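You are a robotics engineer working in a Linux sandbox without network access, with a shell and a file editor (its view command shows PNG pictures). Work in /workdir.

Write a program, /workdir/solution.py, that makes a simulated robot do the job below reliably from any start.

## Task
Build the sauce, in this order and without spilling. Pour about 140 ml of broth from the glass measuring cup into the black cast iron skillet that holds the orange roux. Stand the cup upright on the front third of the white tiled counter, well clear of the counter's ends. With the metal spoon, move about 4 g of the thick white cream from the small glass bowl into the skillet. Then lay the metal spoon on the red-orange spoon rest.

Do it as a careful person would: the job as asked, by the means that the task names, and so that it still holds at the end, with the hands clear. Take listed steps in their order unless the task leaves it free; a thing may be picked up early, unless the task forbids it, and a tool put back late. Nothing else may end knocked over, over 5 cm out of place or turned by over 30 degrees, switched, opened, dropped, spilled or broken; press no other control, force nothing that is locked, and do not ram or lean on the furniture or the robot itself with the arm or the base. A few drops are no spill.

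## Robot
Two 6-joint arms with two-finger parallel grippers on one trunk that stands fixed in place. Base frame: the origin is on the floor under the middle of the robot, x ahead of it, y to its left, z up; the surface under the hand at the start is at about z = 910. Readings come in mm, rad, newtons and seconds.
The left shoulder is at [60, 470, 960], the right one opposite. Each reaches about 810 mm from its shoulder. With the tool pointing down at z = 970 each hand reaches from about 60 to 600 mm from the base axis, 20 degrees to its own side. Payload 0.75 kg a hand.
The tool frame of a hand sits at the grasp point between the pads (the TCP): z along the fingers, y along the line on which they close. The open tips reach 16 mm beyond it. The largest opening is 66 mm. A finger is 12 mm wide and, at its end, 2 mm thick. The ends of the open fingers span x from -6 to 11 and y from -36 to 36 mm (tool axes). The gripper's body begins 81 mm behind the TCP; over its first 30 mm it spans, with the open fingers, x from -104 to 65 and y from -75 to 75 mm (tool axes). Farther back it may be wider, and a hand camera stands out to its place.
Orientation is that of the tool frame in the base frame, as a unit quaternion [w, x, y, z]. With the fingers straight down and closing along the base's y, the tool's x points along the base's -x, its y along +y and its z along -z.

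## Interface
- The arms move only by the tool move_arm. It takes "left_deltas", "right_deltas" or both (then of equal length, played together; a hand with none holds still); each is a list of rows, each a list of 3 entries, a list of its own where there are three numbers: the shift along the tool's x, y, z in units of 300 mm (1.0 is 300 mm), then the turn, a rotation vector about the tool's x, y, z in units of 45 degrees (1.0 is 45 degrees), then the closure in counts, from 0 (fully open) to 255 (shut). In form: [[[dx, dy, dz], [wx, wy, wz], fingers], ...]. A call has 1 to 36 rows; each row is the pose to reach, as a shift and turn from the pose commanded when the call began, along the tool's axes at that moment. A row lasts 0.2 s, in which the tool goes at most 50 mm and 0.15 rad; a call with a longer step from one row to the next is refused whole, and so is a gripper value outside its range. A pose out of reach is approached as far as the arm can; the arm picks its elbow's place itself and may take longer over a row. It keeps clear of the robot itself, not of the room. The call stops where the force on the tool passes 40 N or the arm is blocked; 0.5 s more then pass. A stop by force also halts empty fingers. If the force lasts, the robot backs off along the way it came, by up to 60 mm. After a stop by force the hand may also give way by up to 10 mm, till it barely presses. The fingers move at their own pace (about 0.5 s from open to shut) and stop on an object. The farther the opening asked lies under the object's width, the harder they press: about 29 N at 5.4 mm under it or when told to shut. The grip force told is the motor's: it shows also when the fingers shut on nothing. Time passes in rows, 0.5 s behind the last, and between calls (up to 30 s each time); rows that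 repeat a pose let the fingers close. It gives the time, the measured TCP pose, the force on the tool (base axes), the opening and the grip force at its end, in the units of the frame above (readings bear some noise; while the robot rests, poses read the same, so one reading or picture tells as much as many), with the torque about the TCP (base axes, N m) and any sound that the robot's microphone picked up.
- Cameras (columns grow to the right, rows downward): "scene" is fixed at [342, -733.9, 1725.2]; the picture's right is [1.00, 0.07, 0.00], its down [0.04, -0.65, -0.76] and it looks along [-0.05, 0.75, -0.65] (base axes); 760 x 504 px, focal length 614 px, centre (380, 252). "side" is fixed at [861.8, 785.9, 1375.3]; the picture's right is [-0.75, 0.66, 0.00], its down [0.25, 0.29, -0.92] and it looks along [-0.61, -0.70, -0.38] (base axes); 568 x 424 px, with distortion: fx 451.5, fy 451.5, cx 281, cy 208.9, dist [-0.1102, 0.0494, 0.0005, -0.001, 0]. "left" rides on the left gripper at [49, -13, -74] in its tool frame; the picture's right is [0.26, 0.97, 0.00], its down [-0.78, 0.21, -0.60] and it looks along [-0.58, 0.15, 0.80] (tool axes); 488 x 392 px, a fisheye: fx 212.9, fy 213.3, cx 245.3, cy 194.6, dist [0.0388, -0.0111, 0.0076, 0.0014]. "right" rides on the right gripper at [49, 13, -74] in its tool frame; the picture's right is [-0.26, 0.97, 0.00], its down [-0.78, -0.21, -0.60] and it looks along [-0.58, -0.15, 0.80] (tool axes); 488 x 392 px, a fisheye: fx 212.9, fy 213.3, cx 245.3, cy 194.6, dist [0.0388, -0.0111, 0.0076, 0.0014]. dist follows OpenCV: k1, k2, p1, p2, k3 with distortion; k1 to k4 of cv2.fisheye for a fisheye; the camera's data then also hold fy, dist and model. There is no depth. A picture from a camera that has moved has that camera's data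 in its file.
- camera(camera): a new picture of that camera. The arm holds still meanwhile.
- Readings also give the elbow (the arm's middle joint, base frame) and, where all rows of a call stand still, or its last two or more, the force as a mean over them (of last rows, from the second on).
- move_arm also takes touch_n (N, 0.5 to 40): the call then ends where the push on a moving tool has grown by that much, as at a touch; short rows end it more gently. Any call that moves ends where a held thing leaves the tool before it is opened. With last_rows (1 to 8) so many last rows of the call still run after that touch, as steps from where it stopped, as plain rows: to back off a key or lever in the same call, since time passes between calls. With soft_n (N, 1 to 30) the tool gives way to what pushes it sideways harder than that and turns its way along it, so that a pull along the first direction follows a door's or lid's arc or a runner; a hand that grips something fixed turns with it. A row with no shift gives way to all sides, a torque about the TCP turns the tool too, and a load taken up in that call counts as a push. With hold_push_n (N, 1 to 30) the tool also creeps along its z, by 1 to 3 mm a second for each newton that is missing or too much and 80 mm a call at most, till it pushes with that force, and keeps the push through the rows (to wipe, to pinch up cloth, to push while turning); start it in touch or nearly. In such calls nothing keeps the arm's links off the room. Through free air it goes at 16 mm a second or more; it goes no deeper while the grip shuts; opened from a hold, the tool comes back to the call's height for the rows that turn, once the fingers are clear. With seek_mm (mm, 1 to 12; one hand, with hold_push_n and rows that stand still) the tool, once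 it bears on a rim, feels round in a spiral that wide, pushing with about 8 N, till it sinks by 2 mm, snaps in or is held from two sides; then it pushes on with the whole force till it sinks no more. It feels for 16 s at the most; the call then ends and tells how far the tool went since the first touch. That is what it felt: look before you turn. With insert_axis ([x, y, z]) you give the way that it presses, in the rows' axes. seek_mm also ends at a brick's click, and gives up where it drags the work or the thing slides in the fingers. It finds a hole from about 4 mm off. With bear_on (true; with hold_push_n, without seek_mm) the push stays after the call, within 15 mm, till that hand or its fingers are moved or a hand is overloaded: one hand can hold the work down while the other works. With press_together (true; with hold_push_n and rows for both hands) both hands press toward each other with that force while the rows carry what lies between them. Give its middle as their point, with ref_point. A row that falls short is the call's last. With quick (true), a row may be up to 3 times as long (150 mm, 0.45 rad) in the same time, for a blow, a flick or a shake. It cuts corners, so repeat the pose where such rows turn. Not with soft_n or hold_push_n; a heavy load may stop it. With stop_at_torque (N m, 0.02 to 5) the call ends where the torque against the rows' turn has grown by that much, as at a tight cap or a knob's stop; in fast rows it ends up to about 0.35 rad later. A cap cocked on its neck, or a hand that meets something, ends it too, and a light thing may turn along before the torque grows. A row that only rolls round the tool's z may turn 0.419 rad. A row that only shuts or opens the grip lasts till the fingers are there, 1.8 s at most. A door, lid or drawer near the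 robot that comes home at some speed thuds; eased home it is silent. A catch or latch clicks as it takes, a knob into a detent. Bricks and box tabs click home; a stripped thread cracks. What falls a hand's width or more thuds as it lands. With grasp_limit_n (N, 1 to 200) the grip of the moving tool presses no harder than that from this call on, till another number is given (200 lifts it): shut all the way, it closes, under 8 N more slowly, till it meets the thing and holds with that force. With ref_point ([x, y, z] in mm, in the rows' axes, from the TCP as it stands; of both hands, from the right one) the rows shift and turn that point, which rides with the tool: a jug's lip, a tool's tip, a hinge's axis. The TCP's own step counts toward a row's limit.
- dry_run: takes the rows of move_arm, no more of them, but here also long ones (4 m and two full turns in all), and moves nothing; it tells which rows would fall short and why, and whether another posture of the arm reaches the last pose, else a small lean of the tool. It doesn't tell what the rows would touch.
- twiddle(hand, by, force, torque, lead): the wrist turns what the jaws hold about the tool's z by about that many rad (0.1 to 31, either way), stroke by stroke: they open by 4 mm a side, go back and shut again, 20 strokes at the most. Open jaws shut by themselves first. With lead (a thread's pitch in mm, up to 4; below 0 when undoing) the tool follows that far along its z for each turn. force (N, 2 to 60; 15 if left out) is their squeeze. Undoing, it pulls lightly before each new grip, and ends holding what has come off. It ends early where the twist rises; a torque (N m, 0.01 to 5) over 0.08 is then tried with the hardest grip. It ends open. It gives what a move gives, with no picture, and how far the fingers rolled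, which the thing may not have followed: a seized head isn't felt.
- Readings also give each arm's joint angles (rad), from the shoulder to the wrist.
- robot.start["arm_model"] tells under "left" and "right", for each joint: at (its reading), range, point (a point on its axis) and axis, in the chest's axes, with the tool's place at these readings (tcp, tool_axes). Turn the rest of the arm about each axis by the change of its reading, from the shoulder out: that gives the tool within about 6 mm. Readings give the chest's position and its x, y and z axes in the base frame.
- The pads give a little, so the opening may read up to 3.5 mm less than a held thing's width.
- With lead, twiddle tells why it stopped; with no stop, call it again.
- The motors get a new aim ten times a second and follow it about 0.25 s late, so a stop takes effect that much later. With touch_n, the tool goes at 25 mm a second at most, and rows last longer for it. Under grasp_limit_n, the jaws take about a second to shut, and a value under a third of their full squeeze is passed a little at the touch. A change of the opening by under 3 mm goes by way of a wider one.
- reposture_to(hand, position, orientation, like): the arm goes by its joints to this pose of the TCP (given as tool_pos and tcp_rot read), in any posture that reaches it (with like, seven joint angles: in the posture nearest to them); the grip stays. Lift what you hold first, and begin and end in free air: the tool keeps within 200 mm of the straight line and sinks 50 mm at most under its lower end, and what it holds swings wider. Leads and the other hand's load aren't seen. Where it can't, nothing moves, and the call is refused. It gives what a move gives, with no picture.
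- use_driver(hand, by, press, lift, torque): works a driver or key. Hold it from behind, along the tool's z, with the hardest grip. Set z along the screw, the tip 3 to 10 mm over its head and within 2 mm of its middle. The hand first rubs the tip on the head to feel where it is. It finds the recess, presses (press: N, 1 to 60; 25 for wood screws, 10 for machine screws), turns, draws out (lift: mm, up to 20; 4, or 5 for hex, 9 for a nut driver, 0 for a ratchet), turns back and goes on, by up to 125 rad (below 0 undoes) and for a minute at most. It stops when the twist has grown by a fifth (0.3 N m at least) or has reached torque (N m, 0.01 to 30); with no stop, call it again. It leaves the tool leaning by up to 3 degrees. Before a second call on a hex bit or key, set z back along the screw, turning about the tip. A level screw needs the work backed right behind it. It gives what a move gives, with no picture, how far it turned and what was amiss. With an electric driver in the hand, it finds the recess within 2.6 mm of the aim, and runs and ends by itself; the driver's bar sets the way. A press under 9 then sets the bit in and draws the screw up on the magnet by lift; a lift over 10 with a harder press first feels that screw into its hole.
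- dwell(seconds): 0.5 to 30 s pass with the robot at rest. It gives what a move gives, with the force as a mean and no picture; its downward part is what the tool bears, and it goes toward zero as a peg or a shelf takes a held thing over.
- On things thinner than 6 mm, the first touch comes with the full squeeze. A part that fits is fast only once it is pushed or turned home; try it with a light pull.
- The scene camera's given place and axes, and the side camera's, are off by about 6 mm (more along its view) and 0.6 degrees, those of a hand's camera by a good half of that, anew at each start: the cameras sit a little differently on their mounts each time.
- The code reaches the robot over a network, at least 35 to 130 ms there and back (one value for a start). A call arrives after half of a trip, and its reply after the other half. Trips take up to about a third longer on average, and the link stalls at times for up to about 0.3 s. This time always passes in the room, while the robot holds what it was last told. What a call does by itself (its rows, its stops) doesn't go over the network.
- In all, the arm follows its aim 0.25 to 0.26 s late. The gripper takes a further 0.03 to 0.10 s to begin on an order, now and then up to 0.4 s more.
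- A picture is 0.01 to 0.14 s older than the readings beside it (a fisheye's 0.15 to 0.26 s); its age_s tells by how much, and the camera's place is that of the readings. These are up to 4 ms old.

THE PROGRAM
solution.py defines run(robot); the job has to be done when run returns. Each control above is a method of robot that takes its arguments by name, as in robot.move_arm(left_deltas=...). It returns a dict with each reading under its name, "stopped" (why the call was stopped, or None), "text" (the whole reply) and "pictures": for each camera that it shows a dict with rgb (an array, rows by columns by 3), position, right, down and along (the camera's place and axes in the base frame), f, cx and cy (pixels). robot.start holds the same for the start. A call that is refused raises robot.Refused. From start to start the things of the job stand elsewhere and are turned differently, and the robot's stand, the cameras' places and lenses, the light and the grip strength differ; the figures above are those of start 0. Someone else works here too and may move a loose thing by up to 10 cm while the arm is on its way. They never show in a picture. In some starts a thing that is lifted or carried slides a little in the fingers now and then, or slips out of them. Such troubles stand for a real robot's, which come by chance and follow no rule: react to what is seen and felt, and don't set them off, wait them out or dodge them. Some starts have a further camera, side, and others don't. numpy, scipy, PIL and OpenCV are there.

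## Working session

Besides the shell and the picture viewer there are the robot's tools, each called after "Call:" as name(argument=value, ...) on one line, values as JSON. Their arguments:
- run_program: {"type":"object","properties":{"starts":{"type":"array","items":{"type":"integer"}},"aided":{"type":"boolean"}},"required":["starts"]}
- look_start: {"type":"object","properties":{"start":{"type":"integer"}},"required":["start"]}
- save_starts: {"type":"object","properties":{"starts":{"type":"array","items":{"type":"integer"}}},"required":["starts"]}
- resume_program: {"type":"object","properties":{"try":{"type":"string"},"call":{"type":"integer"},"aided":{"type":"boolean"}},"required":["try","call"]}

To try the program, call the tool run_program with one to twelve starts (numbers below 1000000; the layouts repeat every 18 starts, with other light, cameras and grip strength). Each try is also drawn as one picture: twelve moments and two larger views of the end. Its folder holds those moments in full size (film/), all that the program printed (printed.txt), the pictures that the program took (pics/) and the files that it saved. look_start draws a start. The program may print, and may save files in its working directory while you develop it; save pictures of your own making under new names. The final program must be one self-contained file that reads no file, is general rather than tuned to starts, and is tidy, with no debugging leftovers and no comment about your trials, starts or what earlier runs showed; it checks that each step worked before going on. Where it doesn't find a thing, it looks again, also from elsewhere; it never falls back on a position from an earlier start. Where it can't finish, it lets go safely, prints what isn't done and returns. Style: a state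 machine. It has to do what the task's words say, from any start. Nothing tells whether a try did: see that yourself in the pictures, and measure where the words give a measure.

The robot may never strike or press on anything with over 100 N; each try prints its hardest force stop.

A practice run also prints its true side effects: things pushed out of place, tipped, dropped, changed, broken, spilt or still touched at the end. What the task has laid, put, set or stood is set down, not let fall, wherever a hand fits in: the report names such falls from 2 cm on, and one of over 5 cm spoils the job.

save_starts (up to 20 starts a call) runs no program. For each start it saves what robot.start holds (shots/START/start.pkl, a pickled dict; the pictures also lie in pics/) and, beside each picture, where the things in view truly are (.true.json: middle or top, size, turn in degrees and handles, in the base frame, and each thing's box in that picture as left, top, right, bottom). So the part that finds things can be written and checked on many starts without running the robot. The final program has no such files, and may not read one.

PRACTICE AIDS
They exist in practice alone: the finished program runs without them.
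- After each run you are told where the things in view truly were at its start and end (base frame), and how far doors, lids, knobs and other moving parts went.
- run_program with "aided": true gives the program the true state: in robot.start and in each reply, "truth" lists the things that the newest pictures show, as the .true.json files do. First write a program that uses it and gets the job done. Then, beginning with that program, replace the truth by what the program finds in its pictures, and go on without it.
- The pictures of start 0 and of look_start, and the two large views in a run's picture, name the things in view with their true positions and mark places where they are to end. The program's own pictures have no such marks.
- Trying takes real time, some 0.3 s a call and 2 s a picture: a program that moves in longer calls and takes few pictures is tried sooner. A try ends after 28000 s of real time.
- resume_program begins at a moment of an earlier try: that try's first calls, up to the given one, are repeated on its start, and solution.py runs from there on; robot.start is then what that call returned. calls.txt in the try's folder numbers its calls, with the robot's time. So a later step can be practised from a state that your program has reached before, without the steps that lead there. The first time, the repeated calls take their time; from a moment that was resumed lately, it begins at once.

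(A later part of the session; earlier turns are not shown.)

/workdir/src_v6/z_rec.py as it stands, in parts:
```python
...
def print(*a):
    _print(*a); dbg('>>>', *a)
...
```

Call:
run_program(starts=[220,221,222,223,224,225])

```text
start 220: the program ran to its end; ended at 186 s after 122 calls; force stops 0; side effects: none; picture: runs/050_start220/film.png
truly, at the start (base frame, mm): measuring cup middle [370.0, -210.0, 959.0], turned -135.0 degrees; cast iron skillet middle [315.0, -35.0, 935.0], turned -135.0 degrees; front counter top [350.0, -120.0, 910.0], turned -90.0 degrees; spoon middle [297.0, 334.0, 919.0], turned 4.0 degrees; prep bowl middle [380.0, 210.0, 932.0], turned -90.0 degrees; spoon rest middle [385.0, 520.0, 917.0], turned 137.0 degrees; roasted chilli middle [546.0, -441.0, 938.0], turned -52.0 degrees; roasted chilli middle [543.0, -546.0, 938.0], turned 50.0 degrees; roasted chilli middle [616.0, -461.0, 939.0], turned -110.0 degrees; roasted chilli middle [609.0, -575.0, 938.0], turned 125.0 degrees; wooden board middle [615.0, -565.0, 919.0], turned -89.0 degrees; sausage half slice middle [656.0, 362.0, 935.0], turned -178.0 degrees; shrimp piece middle [670.0, 295.0, 936.0], turned 179.0 degrees; sausage slice middle [645.0, 427.0, 935.0], turned -23.0 degrees; shrimp piece middle [674.0, 242.0, 935.0], turned -102.0 degrees; shrimp piece middle [678.0, 278.0, 935.0], turned 176.0 degrees
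truly, at the end (base frame, mm): measuring cup middle [342.0, -211.0, 959.0], turned -122.0 degrees; cast iron skillet middle [315.0, -35.0, 935.0], turned -135.0 degrees; front counter top [350.0, -120.0, 910.0], turned -90.0 degrees; spoon middle [388.0, 524.0, 926.0], turned -134.0 degrees; prep bowl middle [380.0, 210.0, 932.0], turned -90.0 degrees; spoon rest middle [385.0, 520.0, 917.0], turned 137.0 degrees; roasted chilli middle [546.0, -441.0, 938.0], turned -52.0 degrees; roasted chilli middle [543.0, -546.0, 938.0], turned 50.0 degrees; roasted chilli middle [616.0, -461.0, 939.0], turned -110.0 degrees; roasted chilli middle [609.0, -575.0, 938.0], turned 125.0 degrees; top drawer middle [455.0, 430.0, 780.0], slid to 0.0 (shut 0.0, open 475.0); wooden board middle [615.0, -565.0, 919.0], turned -89.0 degrees; sausage slice middle [645.0, 427.0, 935.0], turned -23.0 degrees
truly, parts that move: top drawer slides from 0 (shut) to 475 (open) mm: 0 at the start, 0 to 0 on the way, 0 at the end; cooker dial turns from 0 (shut) to 120 (open) degrees: 0 at the start, 0 to 0 on the way, 0 at the end; second drawer slides from 0 (shut) to 475 (open) mm: 0 at the start, 0 to 0 on the way, 0 at the end
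143 ml of broth are poured, and the cup stands upright.
3.5 g of cream are in the skillet.
The sauce is built.

start 221: the program ran to its end; ended at 199 s after 125 calls; force stops 0; side effects: none; picture: runs/050_start221/film.png
truly, at the start (base frame, mm): measuring cup middle [370.0, -310.0, 959.0], turned -135.0 degrees; cast iron skillet middle [315.0, -135.0, 935.0], turned -135.0 degrees; front counter top [350.0, -220.0, 910.0], turned -90.0 degrees; spoon middle [346.0, 224.0, 919.0], turned 4.0 degrees; prep bowl middle [380.0, 110.0, 932.0], turned -90.0 degrees; spoon rest middle [308.0, 370.0, 917.0], turned 82.0 degrees
truly, at the end (base frame, mm): measuring cup middle [337.0, -305.0, 959.0], turned -136.0 degrees; cast iron skillet middle [315.0, -135.0, 935.0], turned -135.0 degrees; front counter top [350.0, -220.0, 910.0], turned -90.0 degrees; spoon middle [312.0, 365.0, 926.0], turned 170.0 degrees; prep bowl middle [380.0, 110.0, 932.0], turned -90.0 degrees; spoon rest middle [308.0, 370.0, 917.0], turned 82.0 degrees; roasted chilli middle [546.0, -541.0, 938.0], turned -52.0 degrees; roasted chilli middle [543.0, -646.0, 938.0], turned 50.0 degrees; stove oven dial middle [262.0, 685.0, 833.0], turned to 0.0 degrees (shut 0.0, open 260.0); burner grate middle [430.0, 765.0, 909.0], turned -90.0 degrees; roasted chilli middle [616.0, -561.0, 939.0], turned -110.0 degrees; roasted chilli middle [609.0, -675.0, 938.0], turned 125.0 degrees; sausage slice middle [645.0, 327.0, 935.0], turned -23.0 degrees
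truly, parts that move: top drawer slides from 0 (shut) to 475 (open) mm: 0 at the start, 0 to 0 on the way, 0 at the end; stove oven dial turns from 0 (shut) to 260 (open) degrees: 0 at the start, 0 to 0 on the way, 0 at the end; cooker dial turns from 0 (shut) to 120 (open) degrees: 0 at the start, 0 to 0 on the way, 0 at the end
139 ml of broth are poured, and the cup stands upright.
3.7 g of cream are in the skillet.
The sauce is built.

start 222: the program ran to its end; ended at 220 s after 138 calls; force stops 0; side effects: none; picture: runs/050_start222/film.png
truly, at the start (base frame, mm): measuring cup middle [370.0, -260.0, 959.0], turned -135.0 degrees; cast iron skillet middle [315.0, -85.0, 935.0], turned -135.0 degrees; front counter top [350.0, -170.0, 910.0], turned -90.0 degrees; spoon middle [395.0, 320.0, 919.0], turned -15.0 degrees; prep bowl middle [380.0, 160.0, 932.0], turned -90.0 degrees; spoon rest middle [360.0, 435.0, 917.0], turned -90.0 degrees; roasted chilli middle [546.0, -491.0, 938.0], turned -52.0 degrees; roasted chilli middle [543.0, -596.0, 938.0], turned 50.0 degrees; roasted chilli middle [616.0, -511.0, 939.0], turned -110.0 degrees; roasted chilli middle [609.0, -625.0, 938.0], turned 125.0 degrees; wooden board middle [615.0, -615.0, 919.0], turned -89.0 degrees; roasted chilli middle [684.0, -489.0, 936.0], turned -78.0 degrees; sausage half slice middle [656.0, 312.0, 935.0], turned -178.0 degrees
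truly, at the end (base frame, mm): measuring cup middle [344.0, -258.0, 959.0], turned -130.0 degrees; cast iron skillet middle [315.0, -85.0, 935.0], turned -135.0 degrees; front counter top [350.0, -170.0, 910.0], turned -90.0 degrees; spoon middle [355.0, 434.0, 926.0], turned 0.0 degrees; prep bowl middle [380.0, 160.0, 932.0], turned -90.0 degrees; spoon rest middle [360.0, 435.0, 917.0], turned -90.0 degrees; roasted chilli middle [546.0, -491.0, 938.0], turned -52.0 degrees; roasted chilli middle [543.0, -596.0, 938.0], turned 50.0 degrees; roasted chilli middle [616.0, -511.0, 939.0], turned -110.0 degrees; top drawer middle [455.0, 380.0, 780.0], slid to 0.0 (shut 0.0, open 475.0); roasted chilli middle [609.0, -625.0, 938.0], turned 125.0 degrees; sausage slice middle [645.0, 377.0, 935.0], turned -23.0 degrees; wooden board middle [615.0, -615.0, 919.0], turned -89.0 degrees
truly, parts that move: top drawer slides from 0 (shut) to 475 (open) mm: 0 at the start, 0 to 0 on the way, 0 at the end; cooker dial turns from 0 (shut) to 120 (open) degrees: 0 at the start, 0 to 0 on the way, 0 at the end; second drawer slides from 0 (shut) to 475 (open) mm: 0 at the start, 0 to 0 on the way, 0 at the end; stove oven dial turns from 0 (shut) to 260 (open) degrees: 0 at the start, 0 to 0 on the way, 0 at the end
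139 ml of broth are poured, and the cup stands upright.
3.8 g of cream are in the skillet.
The sauce is built.

start 223: the program ran to its end; ended at 191 s after 114 calls; force stops 0; side effects: none; picture: runs/050_start223/film.png
truly, at the start (base frame, mm): measuring cup middle [370.0, -210.0, 959.0], turned -135.0 degrees; cast iron skillet middle [315.0, -35.0, 935.0], turned -135.0 degrees; front counter top [350.0, -120.0, 910.0], turned -90.0 degrees; spoon middle [365.0, 367.0, 919.0], turned 167.0 degrees; prep bowl middle [380.0, 210.0, 932.0], turned -90.0 degrees; spoon rest middle [360.0, 485.0, 917.0], turned -90.0 degrees; roasted chilli middle [546.0, -441.0, 938.0], turned -52.0 degrees; roasted chilli middle [543.0, -546.0, 938.0], turned 50.0 degrees; roasted chilli middle [616.0, -461.0, 939.0], turned -110.0 degrees; roasted chilli middle [609.0, -575.0, 938.0], turned 125.0 degrees; wooden board middle [615.0, -565.0, 919.0], turned -89.0 degrees; sausage half slice middle [656.0, 362.0, 935.0], turned -178.0 degrees; top drawer middle [455.0, 430.0, 780.0], slid to 0.0 (shut 0.0, open 475.0); sausage slice middle [645.0, 427.0, 935.0], turned -23.0 degrees; shrimp piece middle [670.0, 295.0, 936.0], turned 179.0 degrees; roasted chilli middle [684.0, -439.0, 936.0], turned -78.0 degrees
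truly, at the end (base frame, mm): measuring cup middle [340.0, -214.0, 959.0], turned -125.0 degrees; cast iron skillet middle [315.0, -35.0, 935.0], turned -135.0 degrees; front counter top [350.0, -120.0, 910.0], turned -90.0 degrees; spoon middle [357.0, 486.0, 923.0], turned -1.0 degrees; prep bowl middle [380.0, 210.0, 932.0], turned -90.0 degrees; spoon rest middle [360.0, 485.0, 917.0], turned -90.0 degrees; roasted chilli middle [546.0, -441.0, 938.0], turned -52.0 degrees; roasted chilli middle [543.0, -546.0, 938.0], turned 50.0 degrees; roasted chilli middle [616.0, -461.0, 939.0], turned -110.0 degrees; roasted chilli middle [609.0, -575.0, 938.0], turned 125.0 degrees; top drawer middle [455.0, 430.0, 780.0], slid to 0.0 (shut 0.0, open 475.0); wooden board middle [615.0, -565.0, 919.0], turned -89.0 degrees; sausage slice middle [645.0, 427.0, 935.0], turned -23.0 degrees; sausage half slice middle [661.0, 406.0, 934.0], turned 100.0 degrees
truly, parts that move: top drawer slides from 0 (shut) to 475 (open) mm: 0 at the start, 0 to 0 on the way, 0 at the end; cooker dial turns from 0 (shut) to 120 (open) degrees: 0 at the start, 0 to 0 on the way, 0 at the end; second drawer slides from 0 (shut) to 475 (open) mm: 0 at the start, 0 to 0 on the way, 0 at the end; stove oven dial turns from 0 (shut) to 260 (open) degrees: 0 at the start, 0 to 0 on the way, 0 at the end
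135 ml of broth are poured, and the cup stands upright.
4.3 g of cream are in the skillet.
The sauce is built.

start 224: the program ran to its end; ended at 292 s after 179 calls; force stops 0; side effects: none; picture: runs/050_start224/film.png
truly, at the start (base frame, mm): measuring cup middle [370.0, -210.0, 959.0], turned -135.0 degrees; cast iron skillet middle [315.0, -35.0, 935.0], turned -135.0 degrees; front counter top [350.0, -120.0, 910.0], turned -90.0 degrees; spoon middle [255.0, 311.0, 919.0], turned 84.0 degrees; prep bowl middle [399.0, 310.0, 932.0], turned -18.0 degrees; spoon rest middle [342.0, 500.0, 917.0], turned -89.0 degrees; roasted chilli middle [546.0, -441.0, 938.0], turned -52.0 degrees; roasted chilli middle [543.0, -546.0, 938.0], turned 50.0 degrees; roasted chilli middle [616.0, -461.0, 939.0], turned -110.0 degrees; roasted chilli middle [609.0, -575.0, 938.0], turned 125.0 degrees; wooden board middle [615.0, -565.0, 919.0], turned -89.0 degrees; sausage half slice middle [656.0, 362.0, 935.0], turned -178.0 degrees; sausage slice middle [645.0, 427.0, 935.0], turned -23.0 degrees; shrimp piece middle [670.0, 295.0, 936.0], turned 179.0 degrees; top drawer middle [455.0, 430.0, 780.0], slid to 0.0 (shut 0.0, open 475.0); sausage half slice middle [661.0, 406.0, 934.0], turned 100.0 degrees
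truly, at the end (base frame, mm): measuring cup middle [342.0, -207.0, 959.0], turned -121.0 degrees; cast iron skillet middle [315.0, -35.0, 935.0], turned -135.0 degrees; front counter top [350.0, -120.0, 910.0], turned -90.0 degrees; spoon middle [339.0, 501.0, 923.0], turned 0.0 degrees; prep bowl middle [399.0, 310.0, 932.0], turned -18.0 degrees; spoon rest middle [342.0, 500.0, 917.0], turned -89.0 degrees; roasted chilli middle [546.0, -441.0, 938.0], turned -52.0 degrees; roasted chilli middle [543.0, -546.0, 938.0], turned 50.0 degrees; roasted chilli middle [616.0, -461.0, 939.0], turned -110.0 degrees; roasted chilli middle [609.0, -575.0, 938.0], turned 125.0 degrees; wooden board middle [615.0, -565.0, 919.0], turned -89.0 degrees; sausage slice middle [645.0, 427.0, 935.0], turned -23.0 degrees; sausage half slice middle [661.0, 406.0, 934.0], turned 100.0 degrees
truly, parts that move: top drawer slides from 0 (shut) to 475 (open) mm: 0 at the start, 0 to 0 on the way, 0 at the end; cooker dial turns from 0 (shut) to 120 (open) degrees: 0 at the start, 0 to 0 on the way, 0 at the end; stove oven dial turns from 0 (shut) to 260 (open) degrees: 0 at the start, 0 to 0 on the way, 0 at the end
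132 ml of broth are poured, and the cup stands upright.
scoop: the spoon has turned in the fingers
4.4 g of cream are in the skillet.
The sauce is built.

start 225: the program ran to its end; ended at 206 s after 128 calls; force stops 0; side effects: none; picture: runs/050_start225/film.png
truly, at the start (base frame, mm): measuring cup middle [370.0, -160.0, 959.0], turned -135.0 degrees; cast iron skillet middle [315.0, 15.0, 935.0], turned -135.0 degrees; front counter top [350.0, -70.0, 910.0], turned -90.0 degrees; spoon middle [319.0, 386.0, 919.0], turned -162.0 degrees; prep bowl middle [380.0, 260.0, 932.0], turned -90.0 degrees; spoon rest middle [370.0, 557.0, 917.0], turned 128.0 degrees; roasted chilli middle [543.0, -496.0, 938.0], turned 50.0 degrees; roasted chilli middle [546.0, -391.0, 938.0], turned -52.0 degrees; roasted chilli middle [609.0, -525.0, 938.0], turned 125.0 degrees; roasted chilli middle [616.0, -411.0, 939.0], turned -110.0 degrees; wooden board middle [615.0, -515.0, 919.0], turned -89.0 degrees; roasted chilli middle [678.0, -512.0, 937.0], turned 68.0 degrees
truly, at the end (base frame, mm): measuring cup middle [341.0, -161.0, 959.0], turned -117.0 degrees; cast iron skillet middle [315.0, 15.0, 935.0], turned -135.0 degrees; spoon middle [373.0, 562.0, 926.0], turned -141.0 degrees; prep bowl middle [380.0, 260.0, 932.0], turned -90.0 degrees; spoon rest middle [370.0, 557.0, 917.0], turned 128.0 degrees; roasted chilli middle [543.0, -496.0, 938.0], turned 50.0 degrees; roasted chilli middle [546.0, -391.0, 938.0], turned -52.0 degrees; roasted chilli middle [609.0, -525.0, 938.0], turned 125.0 degrees; roasted chilli middle [616.0, -411.0, 939.0], turned -110.0 degrees; wooden board middle [615.0, -515.0, 919.0], turned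 -89.0 degrees; top drawer middle [455.0, 480.0, 780.0], slid to 0.0 (shut 0.0, open 475.0); sausage slice middle [645.0, 477.0, 935.0], turned -23.0 degrees
truly, parts that move: top drawer slides from 0 (shut) to 475 (open) mm: 0 at the start, 0 to 0 on the way, 0 at the end; cooker dial turns from 0 (shut) to 120 (open) degrees: 0 at the start, 0 to 0 on the way, 0 at the end; second drawer slides from 0 (shut) to 475 (open) mm: 0 at the start, 0 to 0 on the way, 0 at the end; stove oven dial turns from 0 (shut) to 260 (open) degrees: 0 at the start, 0 to 0 on the way, 0 at the end
137 ml of broth are poured, and the cup stands upright.
3.6 g of cream are in the skillet.
The sauce is built.
```

```bash
cd /workdir; cat dev/t65.py; python dev/t65.py 50; ls runs/050_start220/film; ls runs/050_start220/pics | wc -l
```

```text
import sys,glob,cv2,numpy as np
from PIL import Image
rows=[]
for d in sorted(glob.glob(f'/workdir/runs/{int(sys.argv[1]):03d}_start*')):
    R=sorted(glob.glob(d+'/pics/*_right.png')); L=sorted(glob.glob(d+'/pics/*_left.png')); F=sorted(glob.glob(d+'/film/*'))
    def c(f,box):
        im=Image.open(f).convert('RGB').crop(box).resize((270,220),Image.LANCZOS); im=np.array(im); cv2.putText(im,d.split('start')[-1]+' '+f.split('/')[-1][:9],(3,13),0,.45,(0,200,0)); return im
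    rows.append(np.hstack([c(R[8],(145,90,365,270)),c(R[-1],(145,90,365,270)),c(L[-5],(120,0,390,220)),c(L[-4],(120,0,390,220)),c(L[-1],(60,10,440,320)),c(F[-1],(180,90,560,400))]))
Image.fromarray(np.vstack(rows)).save('/workdir/dev/m1.png'); print(F)
['/workdir/runs/050_start225/film/00_0s.png', '/workdir/runs/050_start225/film/01_24s.png', '/workdir/runs/050_start225/film/02_34s.png', '/workdir/runs/050_start225/film/03_54s.png', '/workdir/runs/050_start225/film/04_66s.png', '/workdir/runs/050_start225/film/05_86s.png', '/workdir/runs/050_start225/film/06_97s.png', '/workdir/runs/050_start225/film/07_118s.png', '/workdir/runs/050_start225/film/08_133s.png', '/workdir/runs/050_start225/film/09_162s.png', '/workdir/runs/050_start225/film/10_184s.png', '/workdir/runs/050_start225/film/11_206s.png']
00_0s.png
01_14s.png
02_35s.png
03_47s.png
04_59s.png
05_77s.png
06_89s.png
07_112s.png
08_126s.png
09_141s.png
10_173s.png
11_186s.png
90
```

View /workdir/dev/m1.png

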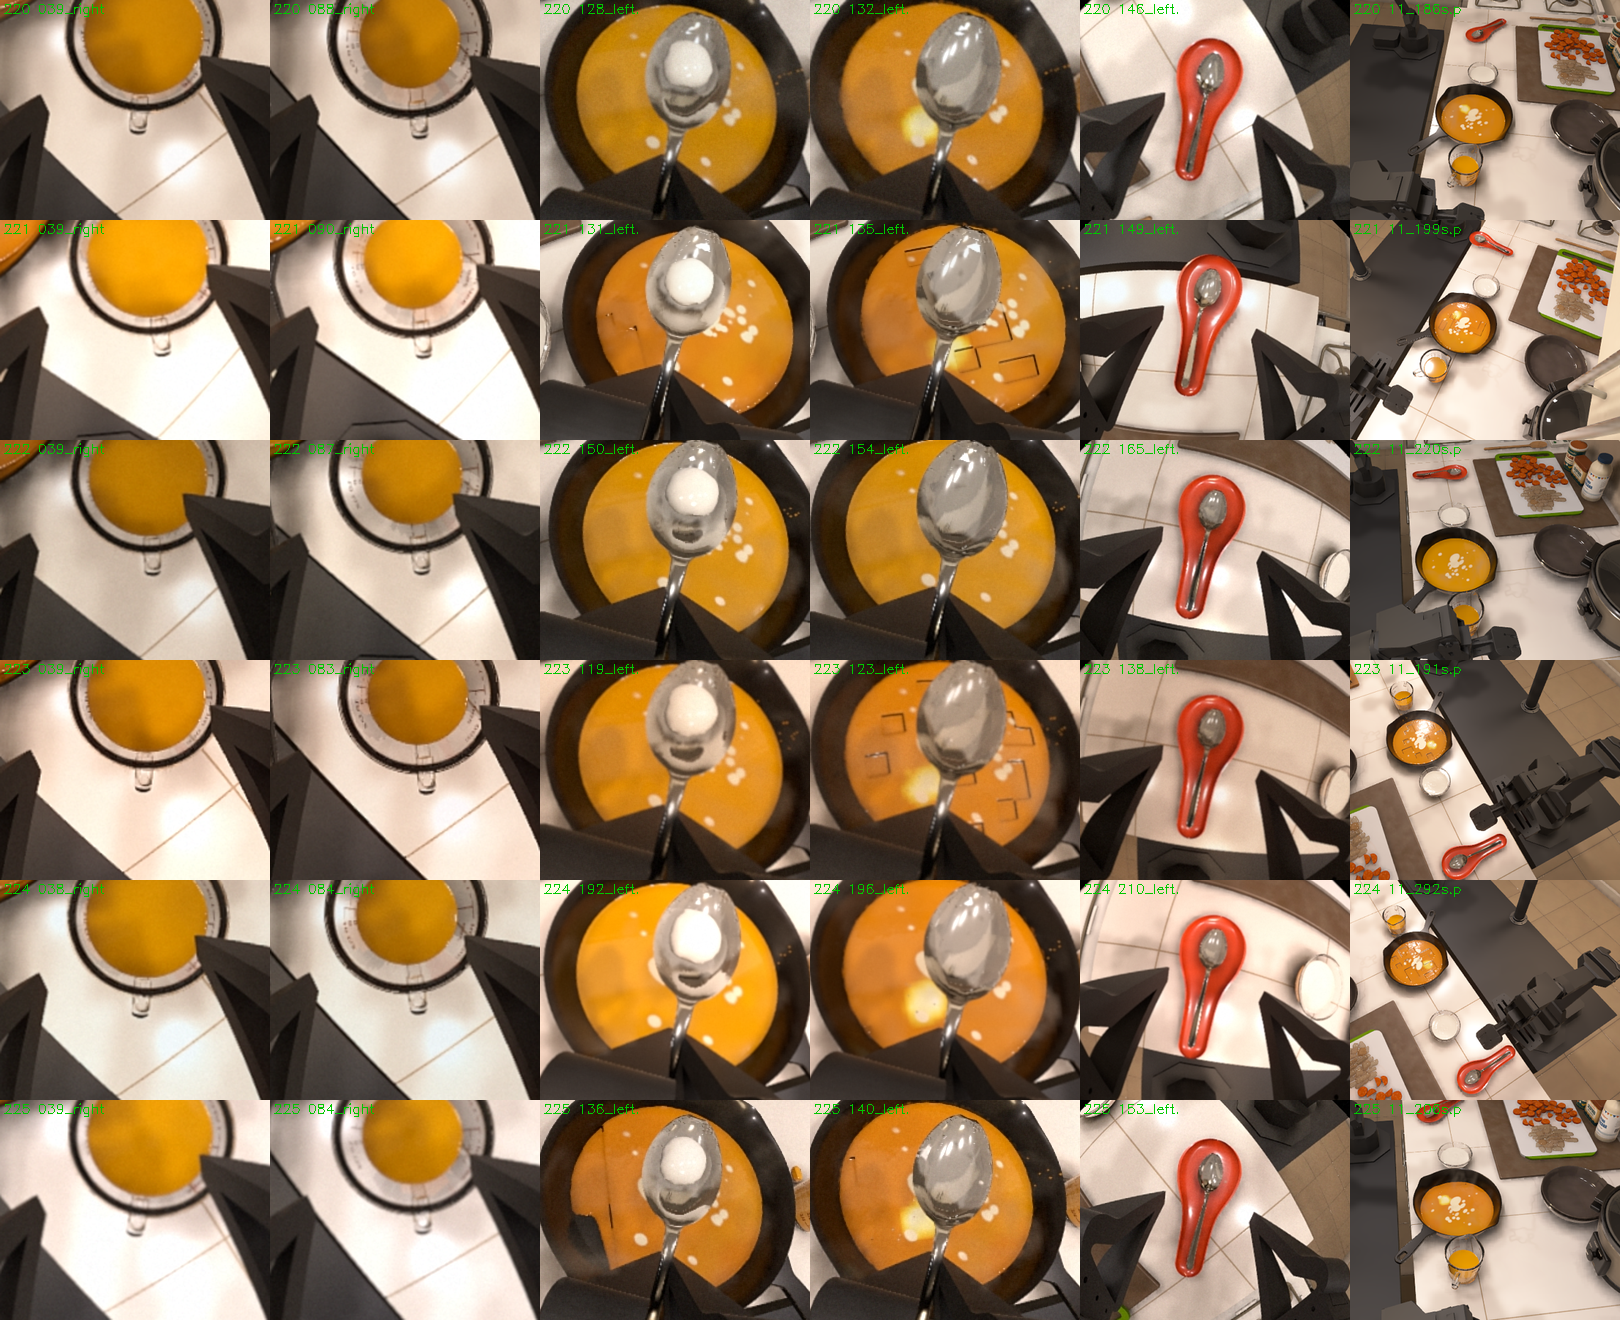

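```bash
cd /workdir; python - <<'E'
import glob,cv2,numpy as np
from PIL import Image
ims=[]
for d in sorted(glob.glob('runs/050_start*')):
    R=sorted(glob.glob(d+'/pics/*_right.png'))
    im=np.array(Image.open(R[-1]).convert('RGB')); cv2.putText(im,d[-3:],(5,20),0,.7,(0,255,0),2); ims.append(im)
Image.fromarray(np.vstack([np.hstack(ims[:3]),np.hstack(ims[3:])])).save('dev/m1.png')
L=sorted(glob.glob('runs/050_start224/pics/*_left.png'))
L=[f for f in L if int(f.split('/')[-1][:3])>90]
print(len(L))
ims=[]
for f in L:
    im=np.array(Image.open(f).convert('RGB').crop((60,0,440,320)).resize((228,192))); cv2.putText(im,f.split('/')[-1][:3],(5,16),0,.5,(0,255,0),1); ims.append(im)
while len(ims)%8: ims.append(ims[0]*0)
Image.fromarray(np.vstack([np.hstack(ims[i:i+8]) for i in range(0,len(ims),8)])).save('dev/m2.png')
E
```

```text
33
```

View /workdir/dev/m1.png

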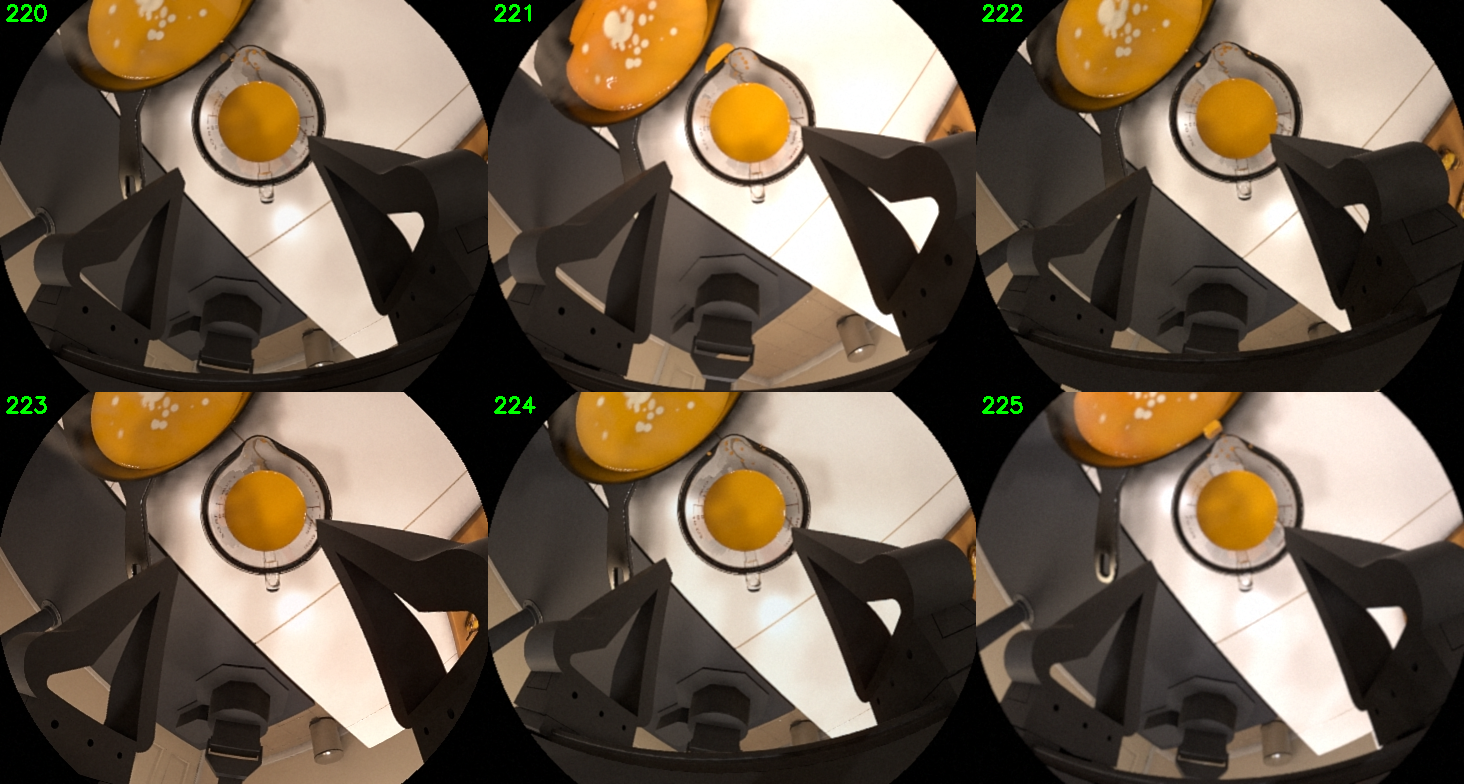

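View /workdir/dev/m2.png

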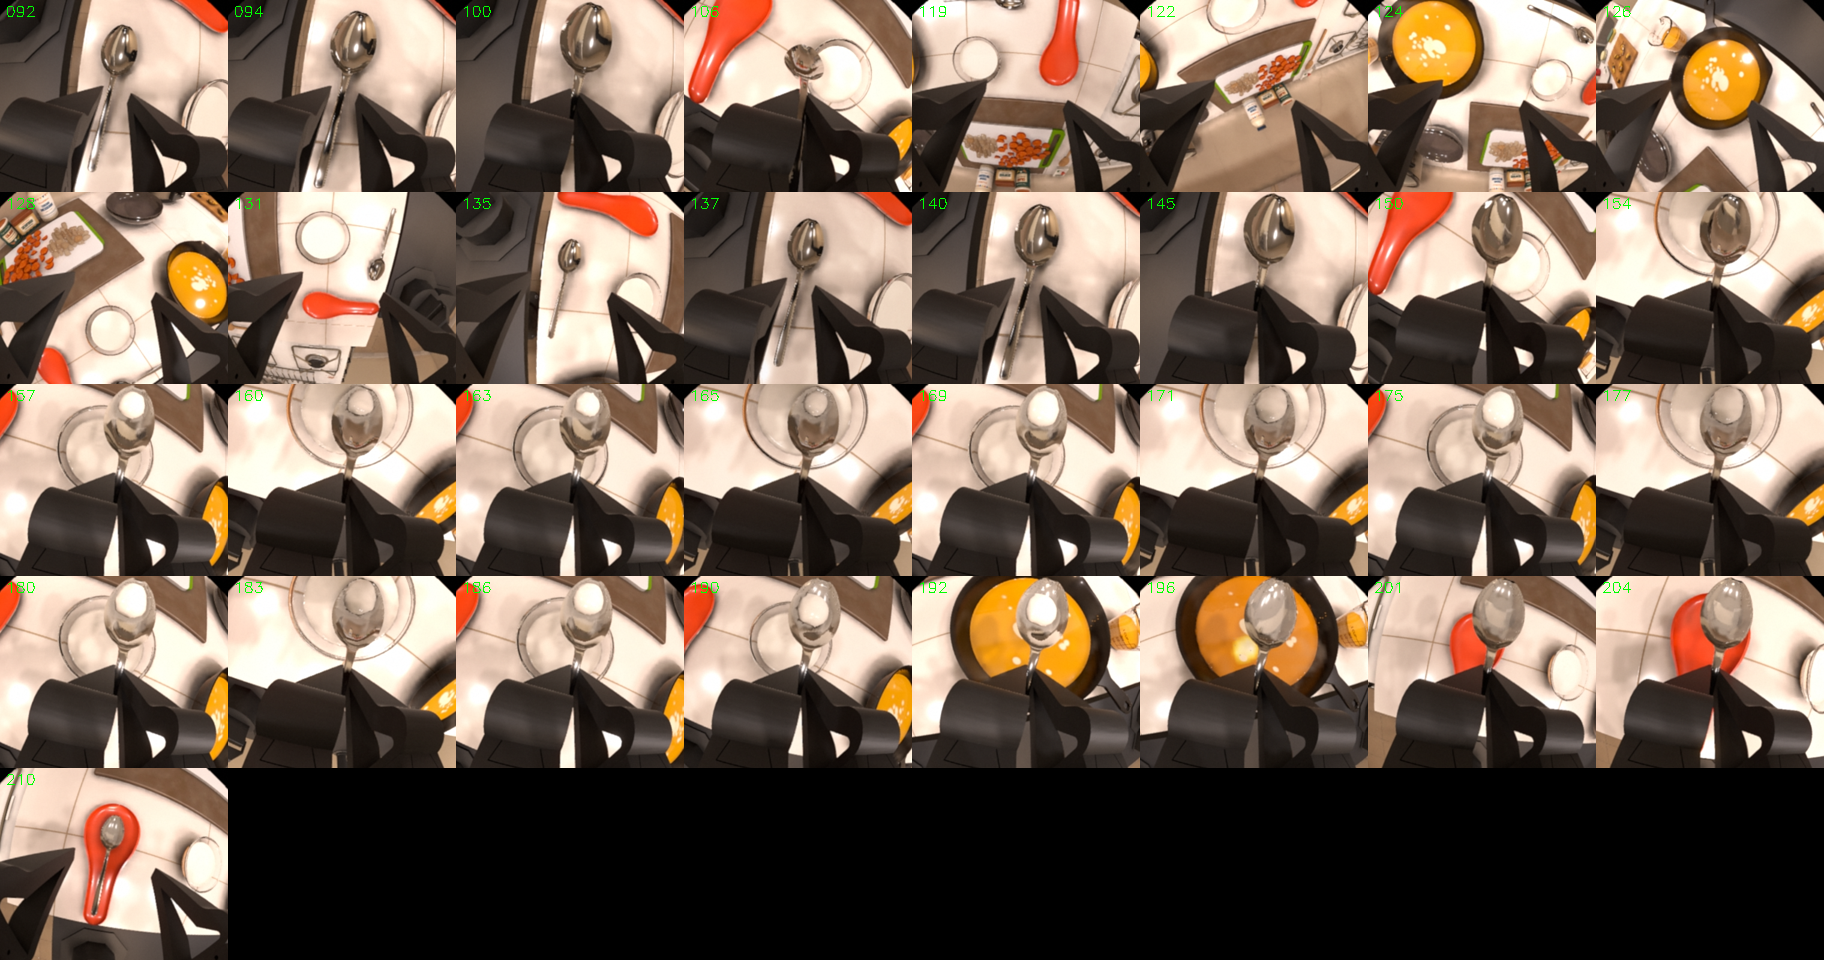

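Call:
run_program(starts=[226,227,228,229,230,231])

```text
start 226: the program ran to its end; ended at 189 s after 122 calls; force stops 0; side effects: none; picture: runs/051_start226/film.png
truly, at the start (base frame, mm): measuring cup middle [420.0, -260.0, 959.0], turned -135.0 degrees; cast iron skillet middle [365.0, -85.0, 935.0], turned -135.0 degrees; front counter top [400.0, -170.0, 910.0], turned -90.0 degrees; spoon middle [370.0, 313.0, 919.0], turned 169.0 degrees; prep bowl middle [430.0, 160.0, 932.0], turned -90.0 degrees; spoon rest middle [398.0, 423.0, 917.0], turned 87.0 degrees; roasted chilli middle [596.0, -491.0, 938.0], turned -52.0 degrees; roasted chilli middle [593.0, -596.0, 938.0], turned 50.0 degrees; roasted chilli middle [666.0, -511.0, 939.0], turned -110.0 degrees; roasted chilli middle [659.0, -625.0, 938.0], turned 125.0 degrees
truly, at the end (base frame, mm): measuring cup middle [388.0, -261.0, 959.0], turned -134.0 degrees; cast iron skillet middle [365.0, -85.0, 935.0], turned -135.0 degrees; front counter top [400.0, -170.0, 910.0], turned -90.0 degrees; spoon middle [401.0, 418.0, 926.0], turned 175.0 degrees; prep bowl middle [430.0, 160.0, 932.0], turned -90.0 degrees; spoon rest middle [398.0, 423.0, 917.0], turned 87.0 degrees; roasted chilli middle [596.0, -491.0, 938.0], turned -52.0 degrees; roasted chilli middle [593.0, -596.0, 938.0], turned 50.0 degrees; stove oven dial middle [312.0, 735.0, 833.0], turned to 0.0 degrees (shut 0.0, open 260.0); roasted chilli middle [666.0, -511.0, 939.0], turned -110.0 degrees
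truly, parts that move: top drawer slides from 0 (shut) to 475 (open) mm: 0 at the start, 0 to 0 on the way, 0 at the end; stove oven dial turns from 0 (shut) to 260 (open) degrees: 0 at the start, 0 to 0 on the way, 0 at the end; cooker dial turns from 0 (shut) to 120 (open) degrees: 0 at the start, 0 to 0 on the way, 0 at the end; second drawer slides from 0 (shut) to 475 (open) mm: 0 at the start, 0 to 0 on the way, 0 at the end
132 ml of broth are poured, and the cup stands upright.
4.1 g of cream are in the skillet.
The sauce is built.

start 227: the program ran to its end; ended at 206 s after 125 calls; force stops 0; side effects: none; picture: runs/051_start227/film.png
truly, at the start (base frame, mm): measuring cup middle [370.0, -160.0, 959.0], turned -135.0 degrees; cast iron skillet middle [315.0, 15.0, 935.0], turned -135.0 degrees; front counter top [350.0, -70.0, 910.0], turned -90.0 degrees; spoon middle [404.0, 408.0, 919.0], turned 155.0 degrees; prep bowl middle [380.0, 260.0, 932.0], turned -90.0 degrees; spoon rest middle [360.0, 535.0, 917.0], turned -90.0 degrees; roasted chilli middle [543.0, -496.0, 938.0], turned 50.0 degrees; roasted chilli middle [546.0, -391.0, 938.0], turned -52.0 degrees; roasted chilli middle [609.0, -525.0, 938.0], turned 125.0 degrees; roasted chilli middle [616.0, -411.0, 939.0], turned -110.0 degrees; wooden board middle [615.0, -515.0, 919.0], turned -89.0 degrees; roasted chilli middle [678.0, -512.0, 937.0], turned 68.0 degrees
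truly, at the end (base frame, mm): measuring cup middle [336.0, -158.0, 959.0], turned -116.0 degrees; cast iron skillet middle [315.0, 15.0, 935.0], turned -135.0 degrees; front counter top [350.0, -70.0, 910.0], turned -90.0 degrees; spoon middle [357.0, 535.0, 923.0], turned 0.0 degrees; prep bowl middle [380.0, 260.0, 932.0], turned -90.0 degrees; spoon rest middle [360.0, 535.0, 917.0], turned -90.0 degrees; roasted chilli middle [543.0, -496.0, 938.0], turned 50.0 degrees; roasted chilli middle [546.0, -391.0, 938.0], turned -52.0 degrees; roasted chilli middle [609.0, -525.0, 938.0], turned 125.0 degrees; roasted chilli middle [616.0, -411.0, 939.0], turned -110.0 degrees; wooden board middle [615.0, -515.0, 919.0], turned -89.0 degrees; top drawer middle [455.0, 480.0, 780.0], slid to 0.0 (shut 0.0, open 475.0); sausage slice middle [645.0, 477.0, 935.0], turned -23.0 degrees
truly, parts that move: top drawer slides from 0 (shut) to 475 (open) mm: 0 at the start, 0 to 0 on the way, 0 at the end; cooker dial turns from 0 (shut) to 120 (open) degrees: 0 at the start, 0 to 0 on the way, 0 at the end; second drawer slides from 0 (shut) to 475 (open) mm: 0 at the start, 0 to 0 on the way, 0 at the end; stove oven dial turns from 0 (shut) to 260 (open) degrees: 0 at the start, 0 to 0 on the way, 0 at the end
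132 ml of broth are poured, and the cup stands upright.
4.1 g of cream are in the skillet.
The sauce is built.

start 228: the program ran to its end; ended at 200 s after 123 calls; force stops 0; side effects: none; picture: runs/051_start228/film.png
truly, at the start (base frame, mm): measuring cup middle [420.0, -160.0, 959.0], turned -135.0 degrees; cast iron skillet middle [365.0, 15.0, 935.0], turned -135.0 degrees; front counter top [400.0, -70.0, 910.0], turned -90.0 degrees; spoon middle [386.0, 420.0, 919.0], turned 165.0 degrees; prep bowl middle [430.0, 260.0, 932.0], turned -90.0 degrees; spoon rest middle [410.0, 535.0, 917.0], turned -90.0 degrees; roasted chilli middle [593.0, -496.0, 938.0], turned 50.0 degrees; roasted chilli middle [596.0, -391.0, 938.0], turned -52.0 degrees; roasted chilli middle [659.0, -525.0, 938.0], turned 125.0 degrees; roasted chilli middle [666.0, -411.0, 939.0], turned -110.0 degrees; wooden board middle [665.0, -515.0, 919.0], turned -89.0 degrees
truly, at the end (base frame, mm): measuring cup middle [382.0, -166.0, 959.0], turned -123.0 degrees; cast iron skillet middle [365.0, 15.0, 935.0], turned -135.0 degrees; front counter top [400.0, -70.0, 910.0], turned -90.0 degrees; spoon middle [407.0, 536.0, 923.0], turned 1.0 degrees; prep bowl middle [430.0, 260.0, 932.0], turned -90.0 degrees; spoon rest middle [410.0, 535.0, 917.0], turned -90.0 degrees; roasted chilli middle [593.0, -496.0, 938.0], turned 50.0 degrees; roasted chilli middle [596.0, -391.0, 938.0], turned -52.0 degrees; top drawer middle [505.0, 480.0, 780.0], slid to 0.0 (shut 0.0, open 475.0); roasted chilli middle [659.0, -525.0, 938.0], turned 125.0 degrees
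truly, parts that move: top drawer slides from 0 (shut) to 475 (open) mm: 0 at the start, 0 to 0 on the way, 0 at the end; cooker dial turns from 0 (shut) to 120 (open) degrees: 0 at the start, 0 to 0 on the way, 0 at the end; stove oven dial turns from 0 (shut) to 260 (open) degrees: 0 at the start, 0 to 0 on the way, 0 at the end
138 ml of broth are poured, and the cup stands upright.
3.7 g of cream are in the skillet.
The sauce is built.

start 229: the program ran to its end; ended at 201 s after 120 calls; force stops 0; side effects: none; picture: runs/051_start229/film.png
truly, at the start (base frame, mm): measuring cup middle [420.0, -210.0, 959.0], turned -135.0 degrees; cast iron skillet middle [365.0, -35.0, 935.0], turned -135.0 degrees; front counter top [400.0, -120.0, 910.0], turned -90.0 degrees; spoon middle [425.0, 351.0, 919.0], turned 147.0 degrees; prep bowl middle [430.0, 210.0, 932.0], turned -90.0 degrees; spoon rest middle [410.0, 485.0, 917.0], turned -90.0 degrees; roasted chilli middle [596.0, -441.0, 938.0], turned -52.0 degrees; roasted chilli middle [593.0, -546.0, 938.0], turned 50.0 degrees; roasted chilli middle [666.0, -461.0, 939.0], turned -110.0 degrees; roasted chilli middle [659.0, -575.0, 938.0], turned 125.0 degrees; wooden board middle [665.0, -565.0, 919.0], turned -89.0 degrees
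truly, at the end (base frame, mm): measuring cup middle [386.0, -209.0, 959.0], turned -128.0 degrees; cast iron skillet middle [365.0, -35.0, 935.0], turned -135.0 degrees; front counter top [400.0, -120.0, 910.0], turned -90.0 degrees; spoon middle [408.0, 486.0, 923.0], turned -5.0 degrees; prep bowl middle [430.0, 210.0, 932.0], turned -90.0 degrees; spoon rest middle [410.0, 485.0, 917.0], turned -90.0 degrees; roasted chilli middle [596.0, -441.0, 938.0], turned -52.0 degrees; roasted chilli middle [593.0, -546.0, 938.0], turned 50.0 degrees; top drawer middle [505.0, 430.0, 780.0], slid to 0.0 (shut 0.0, open 475.0)
truly, parts that move: top drawer slides from 0 (shut) to 475 (open) mm: 0 at the start, 0 to 0 on the way, 0 at the end; cooker dial turns from 0 (shut) to 120 (open) degrees: 0 at the start, 0 to 0 on the way, 0 at the end; second drawer slides from 0 (shut) to 475 (open) mm: 0 at the start, 0 to 0 on the way, 0 at the end; stove oven dial turns from 0 (shut) to 260 (open) degrees: 0 at the start, 0 to 0 on the way, 0 at the end
143 ml of broth are poured, and the cup stands upright.
3.9 g of cream are in the skillet.
The sauce is built.

start 230: the program ran to its end; ended at 193 s after 119 calls; force stops 0; side effects: none; picture: runs/051_start230/film.png
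truly, at the start (base frame, mm): measuring cup middle [420.0, -210.0, 959.0], turned -135.0 degrees; cast iron skillet middle [365.0, -35.0, 935.0], turned -135.0 degrees; front counter top [400.0, -120.0, 910.0], turned -90.0 degrees; spoon middle [443.0, 355.0, 919.0], turned -23.0 degrees; prep bowl middle [430.0, 210.0, 932.0], turned -90.0 degrees; spoon rest middle [410.0, 485.0, 917.0], turned -90.0 degrees; roasted chilli middle [596.0, -441.0, 938.0], turned -52.0 degrees; roasted chilli middle [593.0, -546.0, 938.0], turned 50.0 degrees; roasted chilli middle [666.0, -461.0, 939.0], turned -110.0 degrees; roasted chilli middle [659.0, -575.0, 938.0], turned 125.0 degrees; wooden board middle [665.0, -565.0, 919.0], turned -89.0 degrees
truly, at the end (base frame, mm): measuring cup middle [383.0, -206.0, 959.0], turned -127.0 degrees; cast iron skillet middle [365.0, -35.0, 935.0], turned -135.0 degrees; front counter top [400.0, -120.0, 910.0], turned -90.0 degrees; spoon middle [407.0, 483.0, 923.0], turned -2.0 degrees; prep bowl middle [430.0, 210.0, 932.0], turned -90.0 degrees; spoon rest middle [410.0, 485.0, 917.0], turned -90.0 degrees; roasted chilli middle [596.0, -441.0, 938.0], turned -52.0 degrees; roasted chilli middle [593.0, -546.0, 938.0], turned 50.0 degrees; roasted chilli middle [666.0, -461.0, 939.0], turned -110.0 degrees
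truly, parts that move: top drawer slides from 0 (shut) to 475 (open) mm: 0 at the start, 0 to 0 on the way, 0 at the end; cooker dial turns from 0 (shut) to 120 (open) degrees: 0 at the start, 0 to 0 on the way, 0 at the end; stove oven dial turns from 0 (shut) to 260 (open) degrees: 0 at the start, 0 to 0 on the way, 0 at the end
130 ml of broth are poured, and the cup stands upright.
4.1 g of cream are in the skillet.
The sauce is built.

start 231: the program ran to its end; ended at 208 s after 128 calls; force stops 0; side effects: none; picture: runs/051_start231/film.png
truly, at the start (base frame, mm): measuring cup middle [370.0, -210.0, 959.0], turned -135.0 degrees; cast iron skillet middle [315.0, -35.0, 935.0], turned -135.0 degrees; front counter top [350.0, -120.0, 910.0], turned -90.0 degrees; spoon middle [375.0, 319.0, 919.0], turned 6.0 degrees; prep bowl middle [380.0, 210.0, 932.0], turned -90.0 degrees; spoon rest middle [378.0, 474.0, 917.0], turned 90.0 degrees; roasted chilli middle [546.0, -441.0, 938.0], turned -52.0 degrees; roasted chilli middle [543.0, -546.0, 938.0], turned 50.0 degrees; roasted chilli middle [616.0, -461.0, 939.0], turned -110.0 degrees; roasted chilli middle [609.0, -575.0, 938.0], turned 125.0 degrees; wooden board middle [615.0, -565.0, 919.0], turned -89.0 degrees; sausage half slice middle [656.0, 362.0, 935.0], turned -178.0 degrees; top drawer middle [455.0, 430.0, 780.0], slid to 0.0 (shut 0.0, open 475.0); sausage slice middle [645.0, 427.0, 935.0], turned -23.0 degrees; shrimp piece middle [670.0, 295.0, 936.0], turned 179.0 degrees; roasted chilli middle [684.0, -439.0, 936.0], turned -78.0 degrees
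truly, at the end (base frame, mm): measuring cup middle [342.0, -215.0, 959.0], turned -124.0 degrees; cast iron skillet middle [315.0, -35.0, 935.0], turned -135.0 degrees; front counter top [350.0, -120.0, 910.0], turned -90.0 degrees; spoon middle [382.0, 473.0, 926.0], turned 179.0 degrees; prep bowl middle [380.0, 210.0, 932.0], turned -90.0 degrees; spoon rest middle [378.0, 474.0, 917.0], turned 89.0 degrees; roasted chilli middle [546.0, -441.0, 938.0], turned -52.0 degrees; roasted chilli middle [543.0, -546.0, 938.0], turned 50.0 degrees; roasted chilli middle [616.0, -461.0, 939.0], turned -110.0 degrees; roasted chilli middle [609.0, -575.0, 938.0], turned 125.0 degrees; wooden board middle [615.0, -565.0, 919.0], turned -89.0 degrees; sausage slice middle [645.0, 427.0, 935.0], turned -23.0 degrees
truly, parts that move: top drawer slides from 0 (shut) to 475 (open) mm: 0 at the start, 0 to 0 on the way, 0 at the end; cooker dial turns from 0 (shut) to 120 (open) degrees: 0 at the start, 0 to 0 on the way, 0 at the end
143 ml of broth are poured, and the cup stands upright.
4.0 g of cream are in the skillet.
The sauce is built.
```

```bash
cd /workdir; python dev/t65.py 51 >/dev/null; python - <<'E'
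import glob,cv2,numpy as np
from PIL import Image
ims=[]
for d in sorted(glob.glob('runs/051_start*')):
    R=sorted(glob.glob(d+'/pics/*_right.png'))
    im=np.array(Image.open(R[-1]).convert('RGB')); cv2.putText(im,d[-3:],(5,20),0,.7,(0,255,0),2); ims.append(im)
Image.fromarray(np.vstack([np.hstack(ims[:3]),np.hstack(ims[3:])])).save('dev/m2.png')
E
md5sum solution.py dev/final_b.py; grep -n -E "dbg|open\(|TRUTH|truth|imwrite|pickle" solution.py; head -30 solution.py; wc -l solution.py
```

```text
25cb85fac14ab38ce3bf1a93025ebdf8  solution.py
25cb85fac14ab38ce3bf1a93025ebdf8  dev/final_b.py
"""Builds the sauce: pours the broth, stands the cup, adds the cream, lays the spoon on its rest.

Lengths are in mm, volumes in ml, masses in g. Named angles (yaw, pitch, roll, tilt) are in
degrees; joint angles and rotation vectors are in radians.
"""
import copy
from collections import Counter
from contextlib import suppress
from typing import Callable, NamedTuple

import cv2
import numpy as np
from scipy.spatial.transform import Rotation

BROTH_ML = 140.0
CREAM_G = 4.0
COUNTER_Z = 910.0
UP = np.array([0.0, 0.0, 1.0])


class Trouble(Exception):
    """A step did not work."""


# ---------------------------------------------------------------- geometry

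def turn(vector):
    return Rotation.from_rotvec(np.asarray(vector, float)).as_matrix()


1550 solution.py
```

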